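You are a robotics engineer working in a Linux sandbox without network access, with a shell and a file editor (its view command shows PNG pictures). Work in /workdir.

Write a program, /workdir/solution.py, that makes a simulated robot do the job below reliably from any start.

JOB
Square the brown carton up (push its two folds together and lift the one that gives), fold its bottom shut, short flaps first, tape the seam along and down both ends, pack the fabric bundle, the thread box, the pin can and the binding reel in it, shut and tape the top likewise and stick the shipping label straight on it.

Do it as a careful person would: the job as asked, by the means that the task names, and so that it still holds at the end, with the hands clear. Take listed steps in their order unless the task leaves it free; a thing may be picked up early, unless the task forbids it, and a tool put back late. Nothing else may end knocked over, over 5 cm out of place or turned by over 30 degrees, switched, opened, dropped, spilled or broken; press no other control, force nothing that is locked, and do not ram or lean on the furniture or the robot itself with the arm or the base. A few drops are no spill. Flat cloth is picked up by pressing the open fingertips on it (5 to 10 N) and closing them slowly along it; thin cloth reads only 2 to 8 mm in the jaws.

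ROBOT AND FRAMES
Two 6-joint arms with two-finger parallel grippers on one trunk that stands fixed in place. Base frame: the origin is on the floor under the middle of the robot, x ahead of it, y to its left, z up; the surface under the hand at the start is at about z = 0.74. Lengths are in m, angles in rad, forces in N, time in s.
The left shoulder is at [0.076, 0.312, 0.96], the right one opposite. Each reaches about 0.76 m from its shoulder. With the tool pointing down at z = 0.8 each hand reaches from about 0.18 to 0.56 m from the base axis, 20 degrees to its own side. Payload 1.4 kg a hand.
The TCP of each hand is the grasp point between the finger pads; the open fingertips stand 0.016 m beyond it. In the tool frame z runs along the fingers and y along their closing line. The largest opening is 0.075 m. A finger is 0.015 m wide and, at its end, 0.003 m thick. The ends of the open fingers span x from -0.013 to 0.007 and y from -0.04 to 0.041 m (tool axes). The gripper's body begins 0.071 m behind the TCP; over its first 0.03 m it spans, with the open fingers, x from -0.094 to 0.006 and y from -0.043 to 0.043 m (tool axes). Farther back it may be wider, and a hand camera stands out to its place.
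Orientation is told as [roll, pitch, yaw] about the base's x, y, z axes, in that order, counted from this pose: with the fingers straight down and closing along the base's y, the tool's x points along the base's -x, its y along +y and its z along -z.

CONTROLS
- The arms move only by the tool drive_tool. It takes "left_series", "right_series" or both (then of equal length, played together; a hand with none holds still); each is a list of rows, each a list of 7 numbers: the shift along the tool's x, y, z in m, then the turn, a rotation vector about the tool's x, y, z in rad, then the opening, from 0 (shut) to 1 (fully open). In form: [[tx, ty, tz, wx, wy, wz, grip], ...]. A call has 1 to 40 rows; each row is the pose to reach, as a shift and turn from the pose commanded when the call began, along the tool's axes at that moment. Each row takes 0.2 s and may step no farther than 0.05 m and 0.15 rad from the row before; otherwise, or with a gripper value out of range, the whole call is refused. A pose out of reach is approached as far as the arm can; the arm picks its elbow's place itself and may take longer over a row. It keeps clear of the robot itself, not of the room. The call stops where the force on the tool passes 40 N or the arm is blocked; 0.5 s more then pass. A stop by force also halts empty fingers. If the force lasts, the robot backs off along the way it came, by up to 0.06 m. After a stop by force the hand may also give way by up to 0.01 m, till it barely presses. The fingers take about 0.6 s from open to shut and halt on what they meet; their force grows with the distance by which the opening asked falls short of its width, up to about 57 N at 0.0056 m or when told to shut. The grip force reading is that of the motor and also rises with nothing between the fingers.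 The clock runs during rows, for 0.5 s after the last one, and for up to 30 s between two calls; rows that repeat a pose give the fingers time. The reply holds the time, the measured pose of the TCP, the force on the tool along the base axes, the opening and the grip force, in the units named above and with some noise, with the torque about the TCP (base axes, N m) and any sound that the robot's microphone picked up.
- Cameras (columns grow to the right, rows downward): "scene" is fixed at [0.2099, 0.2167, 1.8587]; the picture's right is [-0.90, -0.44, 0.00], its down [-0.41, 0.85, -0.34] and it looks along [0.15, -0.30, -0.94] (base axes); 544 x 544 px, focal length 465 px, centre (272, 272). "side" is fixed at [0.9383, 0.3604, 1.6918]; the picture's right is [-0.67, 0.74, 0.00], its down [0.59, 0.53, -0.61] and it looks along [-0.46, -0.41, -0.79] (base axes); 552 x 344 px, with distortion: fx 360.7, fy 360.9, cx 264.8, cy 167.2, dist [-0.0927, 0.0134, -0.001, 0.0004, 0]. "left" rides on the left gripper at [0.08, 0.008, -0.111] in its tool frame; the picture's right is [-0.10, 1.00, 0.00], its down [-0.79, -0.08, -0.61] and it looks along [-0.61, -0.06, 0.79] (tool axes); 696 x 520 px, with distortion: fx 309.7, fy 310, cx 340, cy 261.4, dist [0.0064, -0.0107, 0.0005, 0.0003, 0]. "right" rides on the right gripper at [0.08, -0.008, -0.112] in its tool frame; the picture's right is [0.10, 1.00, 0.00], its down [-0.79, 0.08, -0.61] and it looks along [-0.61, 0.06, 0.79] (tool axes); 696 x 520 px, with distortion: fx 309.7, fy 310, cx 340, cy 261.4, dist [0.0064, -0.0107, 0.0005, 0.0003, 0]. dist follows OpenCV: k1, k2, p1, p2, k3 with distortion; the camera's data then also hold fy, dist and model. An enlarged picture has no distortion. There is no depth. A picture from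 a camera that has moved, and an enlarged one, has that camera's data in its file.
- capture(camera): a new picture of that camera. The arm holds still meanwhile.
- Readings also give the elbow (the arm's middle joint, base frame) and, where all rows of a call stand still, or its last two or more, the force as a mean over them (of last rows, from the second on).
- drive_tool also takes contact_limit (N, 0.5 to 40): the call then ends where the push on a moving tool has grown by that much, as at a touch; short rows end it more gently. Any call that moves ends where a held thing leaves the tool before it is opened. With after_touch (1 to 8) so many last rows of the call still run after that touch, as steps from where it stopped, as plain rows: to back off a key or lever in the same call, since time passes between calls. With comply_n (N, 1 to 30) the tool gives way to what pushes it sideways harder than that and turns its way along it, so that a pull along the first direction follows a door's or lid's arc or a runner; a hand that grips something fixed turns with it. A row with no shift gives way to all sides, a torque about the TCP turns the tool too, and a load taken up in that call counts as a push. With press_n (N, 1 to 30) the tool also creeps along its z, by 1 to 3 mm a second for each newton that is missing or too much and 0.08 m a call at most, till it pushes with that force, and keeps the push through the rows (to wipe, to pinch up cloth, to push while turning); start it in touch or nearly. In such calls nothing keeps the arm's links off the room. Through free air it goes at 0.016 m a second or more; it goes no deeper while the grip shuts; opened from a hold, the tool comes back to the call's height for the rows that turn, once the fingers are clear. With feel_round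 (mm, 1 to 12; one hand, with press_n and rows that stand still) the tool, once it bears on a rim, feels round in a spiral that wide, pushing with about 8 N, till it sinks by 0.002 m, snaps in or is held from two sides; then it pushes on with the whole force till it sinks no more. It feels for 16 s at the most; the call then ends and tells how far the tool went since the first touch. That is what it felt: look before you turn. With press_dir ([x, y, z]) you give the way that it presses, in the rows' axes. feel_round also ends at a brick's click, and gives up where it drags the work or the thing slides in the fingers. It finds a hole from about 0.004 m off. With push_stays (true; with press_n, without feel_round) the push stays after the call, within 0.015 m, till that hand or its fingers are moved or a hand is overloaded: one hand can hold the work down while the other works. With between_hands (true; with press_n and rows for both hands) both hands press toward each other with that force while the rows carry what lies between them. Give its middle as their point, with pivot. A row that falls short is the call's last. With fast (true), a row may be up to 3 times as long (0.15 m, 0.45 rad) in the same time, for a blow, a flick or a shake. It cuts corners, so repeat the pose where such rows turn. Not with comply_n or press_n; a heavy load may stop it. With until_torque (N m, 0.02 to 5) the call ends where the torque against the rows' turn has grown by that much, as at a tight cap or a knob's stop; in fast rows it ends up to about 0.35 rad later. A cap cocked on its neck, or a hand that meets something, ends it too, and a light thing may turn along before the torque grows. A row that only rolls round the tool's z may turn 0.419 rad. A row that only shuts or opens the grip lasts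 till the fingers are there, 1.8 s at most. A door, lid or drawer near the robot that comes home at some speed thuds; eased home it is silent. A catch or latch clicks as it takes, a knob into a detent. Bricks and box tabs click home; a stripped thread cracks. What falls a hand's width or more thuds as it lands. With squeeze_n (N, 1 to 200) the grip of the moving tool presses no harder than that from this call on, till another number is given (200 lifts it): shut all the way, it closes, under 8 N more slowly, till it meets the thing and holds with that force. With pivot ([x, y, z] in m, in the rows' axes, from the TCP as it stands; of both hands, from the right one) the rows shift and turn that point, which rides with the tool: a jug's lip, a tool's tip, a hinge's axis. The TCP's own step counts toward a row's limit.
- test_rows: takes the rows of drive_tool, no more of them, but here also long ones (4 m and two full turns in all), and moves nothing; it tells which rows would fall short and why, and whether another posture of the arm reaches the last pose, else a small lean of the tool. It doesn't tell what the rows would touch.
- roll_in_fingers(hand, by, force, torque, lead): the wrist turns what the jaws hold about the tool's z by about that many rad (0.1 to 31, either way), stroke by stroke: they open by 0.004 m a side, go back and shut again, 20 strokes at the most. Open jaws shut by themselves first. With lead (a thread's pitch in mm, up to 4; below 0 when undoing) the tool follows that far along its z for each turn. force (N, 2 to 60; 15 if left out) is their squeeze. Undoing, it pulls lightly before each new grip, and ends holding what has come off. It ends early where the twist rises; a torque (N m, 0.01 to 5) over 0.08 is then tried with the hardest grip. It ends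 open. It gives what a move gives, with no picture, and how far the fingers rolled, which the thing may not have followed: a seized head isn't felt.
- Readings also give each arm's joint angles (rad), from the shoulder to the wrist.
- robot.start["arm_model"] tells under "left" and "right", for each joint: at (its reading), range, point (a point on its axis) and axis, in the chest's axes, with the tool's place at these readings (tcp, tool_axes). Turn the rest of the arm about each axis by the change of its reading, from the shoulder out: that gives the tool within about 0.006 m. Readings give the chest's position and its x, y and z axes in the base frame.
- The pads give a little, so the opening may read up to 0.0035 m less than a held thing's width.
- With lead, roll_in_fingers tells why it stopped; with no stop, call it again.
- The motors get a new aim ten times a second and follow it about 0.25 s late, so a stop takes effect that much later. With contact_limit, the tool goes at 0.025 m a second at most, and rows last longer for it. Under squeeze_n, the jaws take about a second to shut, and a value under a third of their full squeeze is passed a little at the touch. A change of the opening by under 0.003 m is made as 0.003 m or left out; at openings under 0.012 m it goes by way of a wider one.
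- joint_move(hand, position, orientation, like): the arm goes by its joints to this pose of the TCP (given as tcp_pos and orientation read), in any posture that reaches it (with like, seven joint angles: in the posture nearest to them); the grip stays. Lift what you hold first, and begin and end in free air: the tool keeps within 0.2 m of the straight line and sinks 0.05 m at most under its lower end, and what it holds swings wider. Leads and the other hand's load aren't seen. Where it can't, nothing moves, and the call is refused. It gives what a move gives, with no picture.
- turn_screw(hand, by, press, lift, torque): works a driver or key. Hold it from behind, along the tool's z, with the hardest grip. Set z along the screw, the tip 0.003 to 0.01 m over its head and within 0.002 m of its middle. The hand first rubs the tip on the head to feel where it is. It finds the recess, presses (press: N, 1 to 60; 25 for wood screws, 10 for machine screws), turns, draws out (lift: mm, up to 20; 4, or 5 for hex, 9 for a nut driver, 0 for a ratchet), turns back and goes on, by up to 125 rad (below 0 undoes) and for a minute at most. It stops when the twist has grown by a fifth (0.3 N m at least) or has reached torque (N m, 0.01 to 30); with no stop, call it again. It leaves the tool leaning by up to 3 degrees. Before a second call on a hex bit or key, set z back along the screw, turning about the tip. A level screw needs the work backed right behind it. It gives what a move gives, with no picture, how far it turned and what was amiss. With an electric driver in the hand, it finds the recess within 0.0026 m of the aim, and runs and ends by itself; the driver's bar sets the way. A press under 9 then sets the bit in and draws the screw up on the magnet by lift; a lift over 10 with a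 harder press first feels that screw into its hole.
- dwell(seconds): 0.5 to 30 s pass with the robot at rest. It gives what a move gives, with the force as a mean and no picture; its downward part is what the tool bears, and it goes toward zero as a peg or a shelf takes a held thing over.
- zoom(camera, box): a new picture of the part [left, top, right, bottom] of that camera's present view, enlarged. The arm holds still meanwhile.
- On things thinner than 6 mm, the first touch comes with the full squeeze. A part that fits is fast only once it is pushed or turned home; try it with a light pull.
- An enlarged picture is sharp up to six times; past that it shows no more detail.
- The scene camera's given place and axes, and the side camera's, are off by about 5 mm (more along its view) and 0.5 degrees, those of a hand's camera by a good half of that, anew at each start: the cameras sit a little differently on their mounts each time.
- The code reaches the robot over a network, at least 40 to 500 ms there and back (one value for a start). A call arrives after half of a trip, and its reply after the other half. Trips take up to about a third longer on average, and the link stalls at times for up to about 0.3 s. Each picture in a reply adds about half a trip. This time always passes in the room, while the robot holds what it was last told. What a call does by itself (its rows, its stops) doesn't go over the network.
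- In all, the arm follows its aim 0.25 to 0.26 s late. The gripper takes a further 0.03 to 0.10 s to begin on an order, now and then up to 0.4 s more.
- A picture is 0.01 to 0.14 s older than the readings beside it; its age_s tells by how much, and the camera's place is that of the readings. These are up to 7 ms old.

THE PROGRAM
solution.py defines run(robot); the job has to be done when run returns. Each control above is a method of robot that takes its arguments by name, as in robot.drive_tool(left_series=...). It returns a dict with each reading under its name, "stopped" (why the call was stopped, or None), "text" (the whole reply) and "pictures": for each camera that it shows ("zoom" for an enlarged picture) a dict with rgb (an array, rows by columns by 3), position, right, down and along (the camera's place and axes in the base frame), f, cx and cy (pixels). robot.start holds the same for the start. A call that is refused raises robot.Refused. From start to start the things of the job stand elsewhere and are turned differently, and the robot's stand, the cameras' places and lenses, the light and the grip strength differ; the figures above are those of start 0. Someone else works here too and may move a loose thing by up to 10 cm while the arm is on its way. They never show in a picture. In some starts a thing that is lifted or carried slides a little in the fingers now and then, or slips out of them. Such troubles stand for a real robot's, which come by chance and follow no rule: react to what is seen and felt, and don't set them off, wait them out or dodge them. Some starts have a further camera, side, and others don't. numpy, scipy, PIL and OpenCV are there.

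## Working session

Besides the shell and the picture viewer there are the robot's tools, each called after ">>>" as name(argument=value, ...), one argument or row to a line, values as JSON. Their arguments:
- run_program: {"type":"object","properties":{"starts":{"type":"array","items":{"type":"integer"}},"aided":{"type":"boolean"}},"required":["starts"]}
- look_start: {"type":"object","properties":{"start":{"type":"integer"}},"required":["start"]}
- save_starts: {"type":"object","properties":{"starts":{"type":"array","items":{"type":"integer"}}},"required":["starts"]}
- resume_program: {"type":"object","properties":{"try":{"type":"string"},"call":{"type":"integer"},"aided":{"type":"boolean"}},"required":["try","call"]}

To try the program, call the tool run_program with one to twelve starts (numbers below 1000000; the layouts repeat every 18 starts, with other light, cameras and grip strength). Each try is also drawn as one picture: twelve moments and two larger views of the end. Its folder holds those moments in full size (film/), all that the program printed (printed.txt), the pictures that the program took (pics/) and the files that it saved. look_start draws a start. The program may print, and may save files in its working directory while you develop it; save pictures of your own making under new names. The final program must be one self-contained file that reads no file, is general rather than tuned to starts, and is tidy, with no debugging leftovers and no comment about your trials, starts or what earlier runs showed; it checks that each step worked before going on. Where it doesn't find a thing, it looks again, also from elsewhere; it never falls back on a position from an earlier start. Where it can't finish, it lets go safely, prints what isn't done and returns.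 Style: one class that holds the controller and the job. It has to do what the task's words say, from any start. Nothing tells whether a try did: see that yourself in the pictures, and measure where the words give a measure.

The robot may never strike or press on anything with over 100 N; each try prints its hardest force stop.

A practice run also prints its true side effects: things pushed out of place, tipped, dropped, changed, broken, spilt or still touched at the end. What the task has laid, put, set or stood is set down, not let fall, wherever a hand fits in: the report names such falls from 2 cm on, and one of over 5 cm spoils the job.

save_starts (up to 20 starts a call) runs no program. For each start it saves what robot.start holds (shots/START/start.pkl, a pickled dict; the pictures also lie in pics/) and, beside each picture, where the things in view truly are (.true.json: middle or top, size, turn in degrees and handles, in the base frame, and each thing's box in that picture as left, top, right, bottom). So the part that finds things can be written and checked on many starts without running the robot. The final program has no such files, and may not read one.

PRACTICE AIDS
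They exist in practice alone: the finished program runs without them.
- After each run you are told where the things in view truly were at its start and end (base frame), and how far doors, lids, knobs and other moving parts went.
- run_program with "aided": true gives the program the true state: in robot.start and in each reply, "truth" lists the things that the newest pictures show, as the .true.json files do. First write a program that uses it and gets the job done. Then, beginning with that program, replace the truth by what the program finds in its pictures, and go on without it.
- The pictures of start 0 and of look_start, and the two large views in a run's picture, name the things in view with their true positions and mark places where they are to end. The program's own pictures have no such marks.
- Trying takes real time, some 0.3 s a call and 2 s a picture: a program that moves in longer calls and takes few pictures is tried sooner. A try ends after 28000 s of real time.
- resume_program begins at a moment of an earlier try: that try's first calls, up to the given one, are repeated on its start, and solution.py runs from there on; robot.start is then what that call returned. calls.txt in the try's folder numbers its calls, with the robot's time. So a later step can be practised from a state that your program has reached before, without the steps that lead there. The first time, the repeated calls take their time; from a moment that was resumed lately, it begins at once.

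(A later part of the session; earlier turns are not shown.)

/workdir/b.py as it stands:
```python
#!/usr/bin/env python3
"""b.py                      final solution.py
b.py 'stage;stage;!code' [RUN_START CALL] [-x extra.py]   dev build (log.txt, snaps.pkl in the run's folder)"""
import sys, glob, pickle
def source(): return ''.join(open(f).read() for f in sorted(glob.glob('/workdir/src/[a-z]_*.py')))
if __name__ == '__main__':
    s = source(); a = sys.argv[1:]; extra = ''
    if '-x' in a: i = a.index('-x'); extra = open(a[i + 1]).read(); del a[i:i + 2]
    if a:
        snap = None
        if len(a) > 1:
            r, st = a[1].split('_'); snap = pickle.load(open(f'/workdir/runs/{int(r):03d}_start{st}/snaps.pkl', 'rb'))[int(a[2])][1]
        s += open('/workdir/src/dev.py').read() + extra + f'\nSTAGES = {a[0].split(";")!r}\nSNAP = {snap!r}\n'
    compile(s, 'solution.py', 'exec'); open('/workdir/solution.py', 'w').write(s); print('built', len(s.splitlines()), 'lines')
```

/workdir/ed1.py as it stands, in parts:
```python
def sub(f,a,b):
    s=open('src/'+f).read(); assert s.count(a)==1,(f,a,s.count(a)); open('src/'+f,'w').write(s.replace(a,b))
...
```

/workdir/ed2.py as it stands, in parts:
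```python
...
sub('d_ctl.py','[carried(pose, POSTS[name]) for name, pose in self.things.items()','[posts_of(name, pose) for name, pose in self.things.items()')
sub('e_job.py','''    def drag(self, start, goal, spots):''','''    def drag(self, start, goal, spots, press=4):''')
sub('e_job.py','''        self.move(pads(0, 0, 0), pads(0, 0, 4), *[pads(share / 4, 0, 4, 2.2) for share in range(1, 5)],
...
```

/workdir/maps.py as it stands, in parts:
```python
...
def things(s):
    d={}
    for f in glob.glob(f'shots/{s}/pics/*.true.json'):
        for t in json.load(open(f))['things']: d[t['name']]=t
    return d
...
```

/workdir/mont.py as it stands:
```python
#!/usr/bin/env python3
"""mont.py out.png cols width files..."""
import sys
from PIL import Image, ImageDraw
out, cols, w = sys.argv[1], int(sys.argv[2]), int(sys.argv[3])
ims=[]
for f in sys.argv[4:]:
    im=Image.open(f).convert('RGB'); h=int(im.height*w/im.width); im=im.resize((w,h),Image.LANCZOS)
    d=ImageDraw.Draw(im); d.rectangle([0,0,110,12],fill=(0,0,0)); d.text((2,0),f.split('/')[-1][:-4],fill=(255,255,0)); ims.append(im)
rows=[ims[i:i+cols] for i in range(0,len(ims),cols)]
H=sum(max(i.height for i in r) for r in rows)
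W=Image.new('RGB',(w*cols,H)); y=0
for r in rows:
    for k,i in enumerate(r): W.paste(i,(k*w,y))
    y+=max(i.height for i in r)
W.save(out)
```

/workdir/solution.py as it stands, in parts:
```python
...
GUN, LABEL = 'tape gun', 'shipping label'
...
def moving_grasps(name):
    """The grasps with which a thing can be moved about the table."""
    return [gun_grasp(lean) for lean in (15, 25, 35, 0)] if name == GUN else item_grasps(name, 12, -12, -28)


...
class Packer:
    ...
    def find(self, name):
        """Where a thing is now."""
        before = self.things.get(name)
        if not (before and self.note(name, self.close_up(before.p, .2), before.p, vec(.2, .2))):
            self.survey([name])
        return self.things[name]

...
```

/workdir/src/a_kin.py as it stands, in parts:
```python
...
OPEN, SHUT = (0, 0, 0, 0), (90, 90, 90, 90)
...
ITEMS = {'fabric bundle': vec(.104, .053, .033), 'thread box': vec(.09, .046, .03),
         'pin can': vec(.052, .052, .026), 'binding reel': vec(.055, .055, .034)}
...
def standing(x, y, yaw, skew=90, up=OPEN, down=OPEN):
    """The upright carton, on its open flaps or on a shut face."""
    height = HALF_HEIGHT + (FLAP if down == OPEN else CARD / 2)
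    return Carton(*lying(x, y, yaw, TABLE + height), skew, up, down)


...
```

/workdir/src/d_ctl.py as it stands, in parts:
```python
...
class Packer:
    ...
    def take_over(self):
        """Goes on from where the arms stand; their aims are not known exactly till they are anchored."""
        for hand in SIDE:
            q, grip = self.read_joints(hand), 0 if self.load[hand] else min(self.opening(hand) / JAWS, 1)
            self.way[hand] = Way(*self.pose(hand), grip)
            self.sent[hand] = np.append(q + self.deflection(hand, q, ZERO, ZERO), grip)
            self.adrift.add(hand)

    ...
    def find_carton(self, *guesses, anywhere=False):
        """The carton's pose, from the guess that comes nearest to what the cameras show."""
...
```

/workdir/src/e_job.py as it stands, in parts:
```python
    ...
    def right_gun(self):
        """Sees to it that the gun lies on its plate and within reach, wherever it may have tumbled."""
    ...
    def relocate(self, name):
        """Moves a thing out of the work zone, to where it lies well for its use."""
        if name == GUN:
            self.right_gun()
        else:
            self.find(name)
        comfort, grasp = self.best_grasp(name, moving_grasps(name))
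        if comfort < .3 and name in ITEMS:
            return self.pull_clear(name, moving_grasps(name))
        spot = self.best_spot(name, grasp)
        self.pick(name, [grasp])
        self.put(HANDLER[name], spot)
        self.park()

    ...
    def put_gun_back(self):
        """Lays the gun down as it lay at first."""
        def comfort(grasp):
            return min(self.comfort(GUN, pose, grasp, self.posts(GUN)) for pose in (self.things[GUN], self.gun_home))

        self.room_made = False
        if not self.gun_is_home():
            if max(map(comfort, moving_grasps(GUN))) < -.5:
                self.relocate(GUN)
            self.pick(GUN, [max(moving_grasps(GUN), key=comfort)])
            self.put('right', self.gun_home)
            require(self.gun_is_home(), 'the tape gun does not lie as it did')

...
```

```bash
cd /workdir && for s in 308 309 310; do echo == $s; grep "like\|CAL\|FAILED\|^==\|SEEN pin\|SEEN tape" runs/112_start$s/log.txt | cut -c1-130; done
```

```text
== 308
== !job(self,stop='open_carton') @0
== map_table @0
7   SEEN pin can [436 -230] y90 true [440 -234 753] y-104.0 t0
7   SEEN tape gun [658 -260] y13 None
== g @8
  CAL [-1.2 -0.5  1.4  1.5  0.  -3.1][6 -4 1 -2 0 1] [-0.3 -0.1  0.6 -2.7 -0.6 -0.6][-9 2 4 -1 1 1] [ 0.    -0.002  0.011  0.005  
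== map_table @44
48   SEEN pin can [445 -227] y90 true [440 -234 753] y-104.0 t0
48   SEEN tape gun [666 -257] y12 true [658 -269 769] y12.0 t0
== g @49
== make_room @57
61   SEEN pin can [445 -227] y45 true [440 -234 753] y-104.0 t0
61   SEEN tape gun [666 -257] y12 true [658 -269 769] y12.0 t0
64   like 0.92 [-6 0 0]
75   SEEN pin can [445 -227] y90 true [440 -234 753] y-104.0 t0
77   like 0.86 [-4 -6 0]
87   SEEN pin can [582 -394] y135 true [577 -404 753] y46.0 t0
88   SEEN tape gun [665 -257] y12 true [658 -269 769] y12.0 t0
90   like 0.88 [4 -6 0]
== !STOP.__setitem__(0,None) @99
== !job(self,'put_gun_back') @99
103   SEEN pin can [582 -394] y90 true [577 -404 753] y46.0 t0
103   SEEN tape gun [491 -462] y-111 true [487 -466 769] y-111.0 t0
== put_gun_back @103
104   SEEN tape gun [492 -462] y-110 true [487 -466 769] y-111.0 t0
106   like 0.36 [-8 -12 0]
108   like 0.92 [-4 -10 0]
119   SEEN tape gun [664 -254] y11 true [656 -266 769] y11.0 t0
== end @119
== 309
== !job(self,stop='open_carton') @0
== map_table @0
7   SEEN pin can [349 -320] y153 true [344 -315 753] y-68.0 t0
7   SEEN tape gun [521 -518] y3 true [508 -516 769] y3.0 t0
== g @8
  CAL [-0.1 -0.1  1.3  0.8  1.4 -2.1][-2 -2 2 -1 0 1] [-0.3 -0.2  1.6  0.2 -0.6 -0.2][1 3 5 -1 1 -1] [ 0.     0.     0.015 -0.008 
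== map_table @38
42   SEEN pin can [339 -312] y153 true [344 -315 753] y-68.0 t0
42   SEEN tape gun [507 -506] y4 true [508 -516 769] y3.0 t0
== g @43
== make_room @51
55   SEEN pin can [339 -312] y153 true [344 -315 753] y-68.0 t0
55   SEEN tape gun [507 -506] y4 true [508 -516 769] y3.0 t0
58   like 0.93 [-6 4 0]
71   like 0.87 [-4 0 0]
82   SEEN pin can [340 -311] y90 true [344 -315 753] y-68.0 t0
84   like 0.08 [-20 10 0]
86   like 0.05 [20 14 0]
FAILED RuntimeError('the pin can is not seen where it was')
== make_room @90
94   SEEN pin can [270 -364] y90 true [274 -368 753] y-71.0 t0
94   SEEN tape gun [507 -505] y4 true [508 -516 769] y3.0 t0
95   SEEN tape gun [507 -506] y4 true [508 -516 769] y3.0 t0
97   like 0.88 [2 0 0]
FAILED RuntimeError('a thing has slipped out of the jaws')
== make_room @107
111   SEEN pin can [270 -364] y90 true [274 -368 753] y-71.0 t0
111   SEEN tape gun [431 -517] y17 true [431 -528 769] y16.0 t0
112   SEEN tape gun [431 -517] y17 true [431 -528 769] y16.0 t0
114   like 0.85 [2 2 0]
== !STOP.__setitem__(0,None) @123
== !job(self,'put_gun_back') @123
127   SEEN pin can [269 -365] y117 true [274 -368 753] y-71.0 t0
127   SEEN tape gun [394 -488] y31 true [396 -500 769] y30.0 t0
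== put_gun_back @127
128   SEEN tape gun [394 -488] y30 true [396 -500 769] y30.0 t0
130   like 0.84 [0 4 0]
140   SEEN tape gun [503 -503] y4 true [503 -513 769] y3.0 t0
== end @140
== 310
== !job(self,stop='open_carton') @0
== map_table @0
7   SEEN pin can [376 -256] y90 true [378 -235 753] y-85.0 t0
7   SEEN tape gun [601 -300] y0 None
== g @8
  CAL [-0.4 -0.5  1.   1.3 -0.4  0.2][0 -5 -4 -2 -2 -2] [-1.2 -0.6  2.1  1.   0.1 -2.7][1 3 2 -3 1 0] [-0.001  0.001 -0.003 -0.01 
== map_table @44
48   SEEN pin can [370 -240] y90 true [378 -235 753] y-85.0 t0
48   SEEN tape gun [594 -280] y0 true [599 -280 769] y1.0 t0
== g @49
== make_room @57
61   SEEN pin can [369 -239] y117 true [378 -235 753] y-85.0 t0
61   SEEN tape gun [594 -280] y0 true [599 -280 769] y1.0 t0
62   SEEN tape gun [595 -279] y1 true [599 -280 769] y1.0 t0
64   like 0.92 [-2 -4 0]
== !STOP.__setitem__(0,None) @73
== !job(self,'put_gun_back') @73
77   SEEN pin can [369 -240] y135 true [378 -235 753] y-85.0 t0
77   SEEN tape gun [442 -449] y-121 true [455 -442 769] y-121.0 t0
== put_gun_back @77
78   SEEN tape gun [442 -449] y-121 true [455 -442 769] y-121.0 t0
80   like 0.72 [-10 -6 0]
82   like 0.75 [0 -2 0]
92   SEEN tape gun [594 -276] y0 true [597 -275 769] y0.0 t0
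== end @92
```

```bash
cd /workdir && export OMP_NUM_THREADS=1 && cat t_gap.py t_ver.py; grep -n "def taped_share" -A16 src/b_vis.py; python3 t_gap.py 311
```

```text
from sn import *
import sys
for s in sys.argv[1:]:
    d=glob.glob('runs/10*_*'+s)[0]
    o=overviews(d); T=[]
    for k in sorted(o):
        pl=plan_of(o[k](),vec(.46,-.05,0),vec(.19,.19),.86)
        im=cv2.resize(np.clip(pl.image[::-1,::-1]*190,0,255).astype(np.uint8),(170,170),interpolation=cv2.INTER_AREA); cv2.putText(im,f'{s} {k}',(3,14),0,.5,(255,0,0),1); T.append(im)
    T+=[T[0]*0]*(-len(T)%10)
    Image.fromarray(np.vstack([np.hstack(T[i:i+10]) for i in range(0,len(T),10)])).save(f'v/all{s}.png')
    print(s,len(o))
from sn import *
import sys
T=[]
def tile(v,c,h,z,t,w):
    im=cv2.resize(np.clip(plan_of(v,vec(*c,0),vec(*h),z).image[::-1,::-1]*190,0,255).astype(np.uint8),(w,200),interpolation=cv2.INTER_AREA); cv2.putText(im,t,(3,14),0,.5,(255,0,0),1); return im
for d in sorted(sum([glob.glob('runs/'+a) for a in sys.argv[1:]],[])):
    o=overviews(d); ks=sorted(o); V={k:o[k]() for k in ks}; col={}; tape={}
    for k in ks[6:]:
        r,g,b,l=shares(plan_of(V[k],vec(.46,-.05,0),vec(.09,.14),.78).image)
        pink=((b-g>.025)&(r-g>.08)).sum()
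        col[k]=(pink>200)*(((b-g>.06)&(g>r)).sum()>120)*1, pink
        r,g,b,l=shares(plan_of(V[k],vec(.46,-.05,0),vec(.1,.1),.9).image); tape[k]=np.percentile(r-b,93)
    first=min(k for k in ks[6:] if col[k][1]>200)
    kb=max([k for k in ks[6:] if k<first],key=tape.get)
    top=max(c[1] for c in col.values() if c[0]) if any(c[0] for c in col.values()) else 0
    kp=max([k for k in col if col[k][0] and col[k][1]>.8*top] or [first])
    last=picture(sorted(glob.glob(d+'/pics/*_zoom.png'))[-1])
    a=detect(GUN,V[ks[1]],*WORKTOP); z=detect(GUN,last,*WORKTOP) or detect(GUN,V[ks[-1]],*WORKTOP)
    off=a and z and on(inverse(a),z)
    print(d[-3:],'gun off',off and f'{norm(off.p)*1000:.0f} mm {bearing(off.R[:,0]):.0f} deg',end='; ')
    film=np.array(Image.open(sorted(glob.glob(d+'/film/*.png'))[-1]).convert('RGB')); h,w=film.shape[:2]
    T.append(np.hstack([tile(V[kb],(.46,-.05),(.17,.17),.89,d[-3:],200),tile(V[kp],(.46,-.05),(.15,.15),.8,'',200),tile(V[ks[-1]],(.46,-.02),(.17,.17),.83,'',200),cv2.resize(film[:,(w-h)//2:(w+h)//2],(200,200),interpolation=cv2.INTER_AREA)]))
T+=[T[0]*0]*(len(T)%2)
Image.fromarray(np.vstack([np.hstack(T[i:i+2]) for i in range(0,len(T),2)])).save('v/m.png')
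367:def taped_share(view, carton):
368-    """How much of the upper seam shows tape, which is redder than card, on both of its sides."""
369-    points = np.array([[place(rim(carton), vec(x, y, CARD)) for x in (-.06, -.005, .005, .06)]
370-                       for y in np.linspace(-.088, .088, 20)])
371-    redness = sample(cv2.GaussianBlur(view.image[..., 0] - view.image[..., 1], (0, 0), .8), project(view, points))
372-    return (redness[:, 1:3].min(1) > 1.3 * np.median(redness[:, ::3])).mean()
373-
374-
375-def gapes(view, middle):
376-    """Whether the carton shows its shaded inside at this place, rather than a wall."""
377-    return np.median(plan_of(view, middle, vec(.06, .06), TABLE + 2 * HALF_WIDTH).image[..., 0]) < .7
378-
379-
380-def table_edge(plan):
381-    """The line x = a + b * y along which the table ends toward the robot, as (a, b)."""
382-    mask = cv2.morphologyEx(bare(plan.image).astype(np.uint8), cv2.MORPH_OPEN, disc(15))[:, ::10]
383-    x = plan.corner[0] + mask.argmax(0)[mask.any(0)] / 1000
311 28
```

View /workdir/v/all311.png

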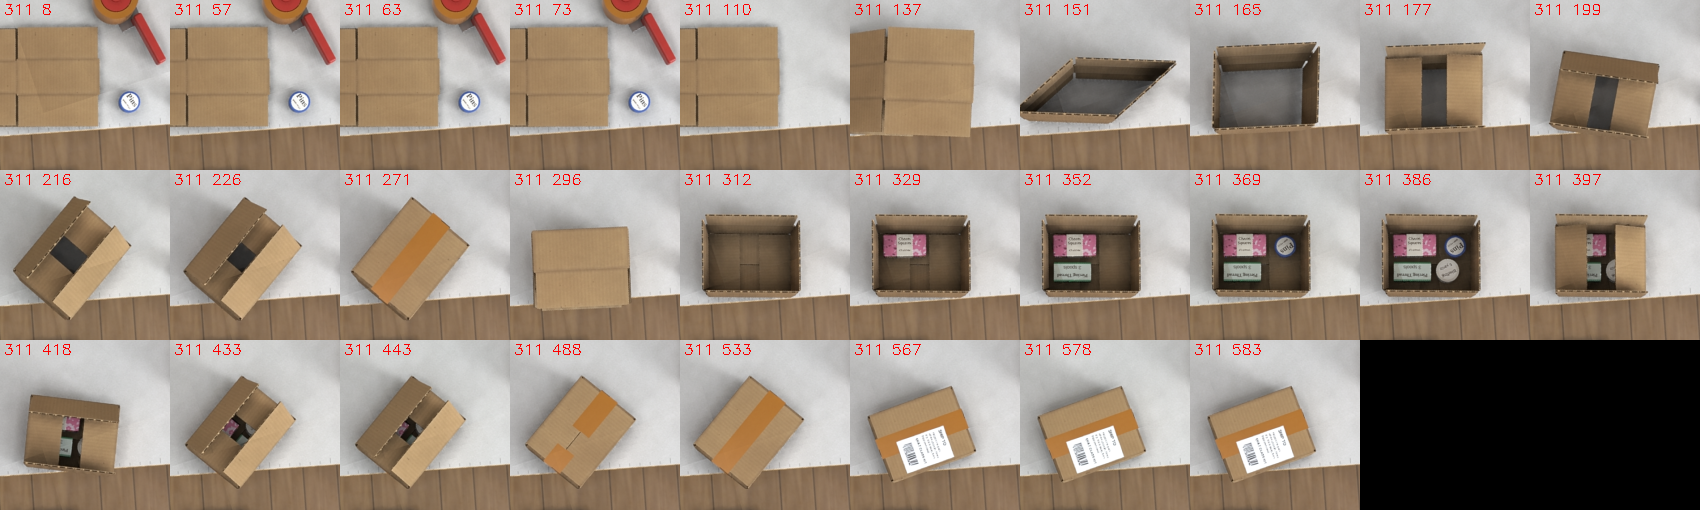

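```bash
cd /workdir && export OMP_NUM_THREADS=1 && cat > x11.py <<'E'

def prep(self):
    for n in ITEMS: self.things.pop(n)
    self.carton = standing(.46, -.066, 25, 90, SHUT, SHUT); self.take_over(); self.find_carton(self.carton)
E
python3 b.py "!prep(self);!job(self,'put_gun_back')" 112_309 140 -x x11.py
```

```text
built 2326 lines
```

>>> resume_program(
  try="109_start309",
  call=499,
  aided=true,
)

```text
start 309: the program ran to its end; ended at 1261 s after 75 calls; force stops 0; side effects: none; picture: runs/113_start309/film.png
truly, at the start (base frame, m): brown carton middle [0.545, -0.106, 0.742], turned -126.0 degrees; fabric bundle middle [0.432, 0.191, 0.756], turned -159.0 degrees; brown carton inside top [0.514, -0.084, 0.821], turned -126.0 degrees; thread box middle [0.42, 0.054, 0.755], turned -120.0 degrees; pin can middle [0.344, -0.315, 0.753], turned -68.0 degrees; binding reel middle [0.292, -0.455, 0.757], turned 132.0 degrees; shipping label middle [0.659, 0.099, 0.815], turned -133.0 degrees; brown carton back bottom flap middle [0.386, -0.183, 0.751], turned to 0.0 degrees (shut 90.0, open 0.0); brown carton back wall middle [0.453, -0.232, 0.751], turned to 178.0 degrees (shut 90.0, open 0.0); brown carton front bottom flap middle [0.477, -0.057, 0.742], turned to 0.0 degrees (shut 90.0, open 0.0); brown carton back top flap middle [0.52, -0.281, 0.751], turned to 0.0 degrees (shut 90.0, open 0.0); brown carton left bottom flap middle [0.494, -0.04, 0.748], turned to 0.0 degrees (shut 90.0, open 0.0); brown carton left wall middle [0.558, -0.087, 0.748], turned to 2.0 degrees (shut 90.0, open 0.0); brown carton front top flap middle [0.612, -0.155, 0.742], turned to 0.0 degrees (shut 90.0, open 0.0); brown carton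 left top flap middle [0.623, -0.133, 0.748], turned to 0.0 degrees (shut 90.0, open 0.0)
truly, at the end (base frame, m): brown carton middle [0.532, -0.032, 0.785], turned -65.0 degrees; fabric bundle middle [0.482, -0.018, 0.763], turned 114.0 degrees; brown carton inside top [0.46, -0.066, 0.748], turned -65.0 degrees; thread box middle [0.421, -0.04, 0.762], turned 114.0 degrees; pin can middle [0.525, -0.105, 0.76], turned 43.0 degrees; binding reel middle [0.462, -0.118, 0.764], turned 156.0 degrees; shipping label middle [0.424, -0.077, 0.831], turned -155.0 degrees; red tape gun middle [0.507, -0.51, 0.769], turned 4.0 degrees
truly, parts that move: brown carton back bottom flap turns from 90 (shut) to 0 (open) degrees: 0 at the start, -7.1 to 90.3 on the way, 90 at the end; brown carton back wall turns from 90 (shut) to 0 (open) degrees: 178 at the start, 45 to 178 on the way, 90.3 at the end; brown carton front bottom flap turns from 90 (shut) to 0 (open) degrees: 0 at the start, -5.8 to 90.3 on the way, 90 at the end; brown carton back top flap turns from 90 (shut) to 0 (open) degrees: 0 at the start, -6.5 to 90.3 on the way, 90.2 at the end; brown carton left bottom flap turns from 90 (shut) to 0 (open) degrees: 0 at the start, 0 to 142.9 on the way, 89.7 at the end; brown carton left wall turns from 90 (shut) to 0 (open) degrees: 2 at the start, 2 to 135 on the way, 89.7 at the end; brown carton front top flap turns from 90 (shut) to 0 (open) degrees: 0 at the start, -13.6 to 90.3 on the way, 90.2 at the end; brown carton left top flap turns from 90 (shut) to 0 (open) degrees: 0 at the start, -1.2 to 120.6 on the way, 89.9 at the end
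put_gun_back 198 the tape gun is not seen where it was
Trying again, as the tape gun is not seen where it was.
```

```bash
cd /workdir && grep -v " travel \| anchor \|SEEN C" runs/113_start309/log.txt | sed 's/ C\[.*//' | cut -c1-120 | head -70; P=runs/113_start309/pics; ls $P/*right.png; python3 mont.py v/m.png 4 330 $(ls $P/*right.png | tail -4)
```

```text
== !prep(self) @141
== !job(self,'put_gun_back') @145
== put_gun_back @145
146   SEEN tape gun None true [503 -513 769] y3.0 t0
150   SEEN tape gun [647 -354] y80 true [503 -513 769] y3.0 t0
151   SEEN tape gun [645 -356] y81 true [503 -513 769] y3.0 t0
153 drag  r[553 -316 820] e[-27 5 -33] r7 o0.0
154 drag  r[579 -318 881] e[-1 4 -2] r0 o0.0
157   SEEN tape gun [624 -350] y80 true [659 -363 786] y80.0 t90
159 drag  r[532 -306 823] e[-28 3 -32] r7 o0.0
160 drag  r[558 -306 883] e[-1 3 -2] r1 o0.0
163   SEEN tape gun [631 -345] y89 true [644 -358 769] y86.0 t0
165 drag  r[478 -317 793] e[-13 -2 -7] r2 o0.0
166 drag  r[491 -316 830] e[0 -2 0] r1 o0.0
169   SEEN tape gun [538 -328] y114 true [547 -340 769] y114.0 t0
171 swing_gun  r[607 -436 757] e[0 2 2] r0 o74.9
172 grip  r[605 -437 754] e[-2 1 -1] r0 o22.0
173 swing_gun  r[605 -438 1021] e[-2 -1 -34] r5 o22.0
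174 swing_gun  r[605 -437 1048] e[-2 0 -8] r1 o22.0
175 swing_gun  r[411 -423 1029] e[-2 -1 -2] r1 o22.0
176 grip  r[409 -421 1027] e[-4 1 -3] r1 o21.7
177 swing_gun  r[377 -452 956] e[0 0 -2] r1 o21.7
178 swing_gun  r[277 -538 759] e[3 -3 5] r2 o22.0
179 grip  r[273 -534 752] e[-1 1 -1] r0 o60.0
180 swing_gun  r[273 -535 803] e[-2 0 -1] r0 o60.0
183   SEEN tape gun [360 -443] y43 true [364 -457 769] y40.0 t0
  SPOT tape gun [300 -440] -80 6s
185   like 0.83 [0 4 0]
186 pick  r[323 -497 754] e[-1 1 1] r0 o60.0
187 grip  r[323 -495 752] e[-1 2 -2] r0 o21.7
188 pick  r[324 -496 803] e[0 2 -1] r1 o21.7
190 put  r[293 -408 752] e[-1 -3 0] r1 o21.7
191 put  r[293 -408 752] e[-1 -3 0] r1 o21.7
192 grip  r[293 -409 752] e[-1 -3 1] r1 o59.7
193 put  r[293 -407 801] e[-1 -1 0] r1 o59.7
196   like 0.00 [24 -24 0]
198   like 0.00 [24 -24 0]
FAILED RuntimeError('the tape gun is not seen where it was')
199 let_go  r[286 -350 953] e[1 0 -1] r0 o73.0
200 let_go  r[287 -312 1001] e[-1 0 0] r0 o73.0
== put_gun_back @202
203   SEEN tape gun [327 -462] y-80 true [329 -462 769] y-80.0 t0
205   like 0.89 [-2 -4 0]
206 pick  r[293 -402 752] e[-2 2 -1] r1 o59.7
207 grip  r[293 -403 751] e[-3 1 -2] r1 o21.7
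208 pick  r[293 -404 803] e[-2 1 -1] r1 o21.7
210 put  r[440 -530 753] e[-1 -2 1] r0 o21.7
211 put  r[439 -529 751] e[-2 -1 0] r0 o21.7
212 grip  r[440 -528 751] e[-1 0 0] r0 o59.7
213 put  r[439 -528 800] e[-2 0 -2] r0 o59.7
215   SEEN tape gun [506 -500] y4 true [507 -510 769] y4.0 t0
== end @215
runs/113_start309/pics/603_right.png
runs/113_start309/pics/614_right.png
runs/113_start309/pics/616_right.png
runs/113_start309/pics/623_right.png
```

View /workdir/v/m.png

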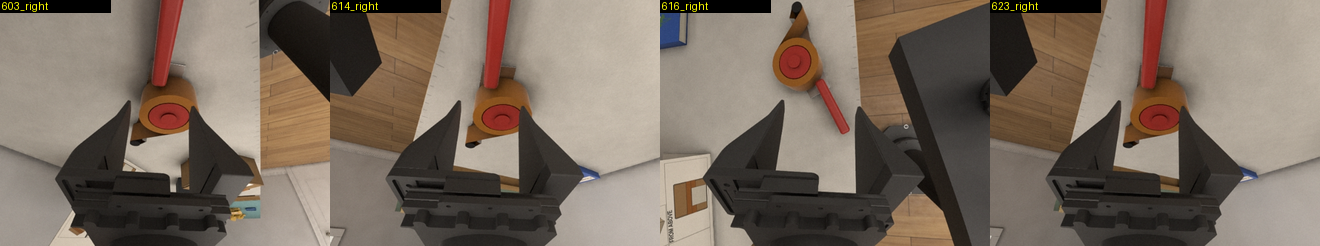

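```bash
cd /workdir && export OMP_NUM_THREADS=1 && python3 - <<'E'
from ed1 import sub
sub('e_job.py','''            if max(map(comfort, moving_grasps(GUN))) < -.5:
                self.relocate(GUN)
''','''            self.right_gun()
            if max(map(comfort, moving_grasps(GUN))) < -.5:
                self.relocate(GUN)
                self.find(GUN)
''')
E
python3 b.py && python3 lint.py | grep -v "no doc"; cp solution.py final_114.py; rm -rf src_114; cp -r src src_114; sed -i "s|runs/10\*_\*|runs/1*_*|; s|+s)\[0\]|+s)[0]|" t_gap.py; df -h . | tail -1
```

```text
built 2209 lines
/dev/vda        252G   15G   67G  18% /
```

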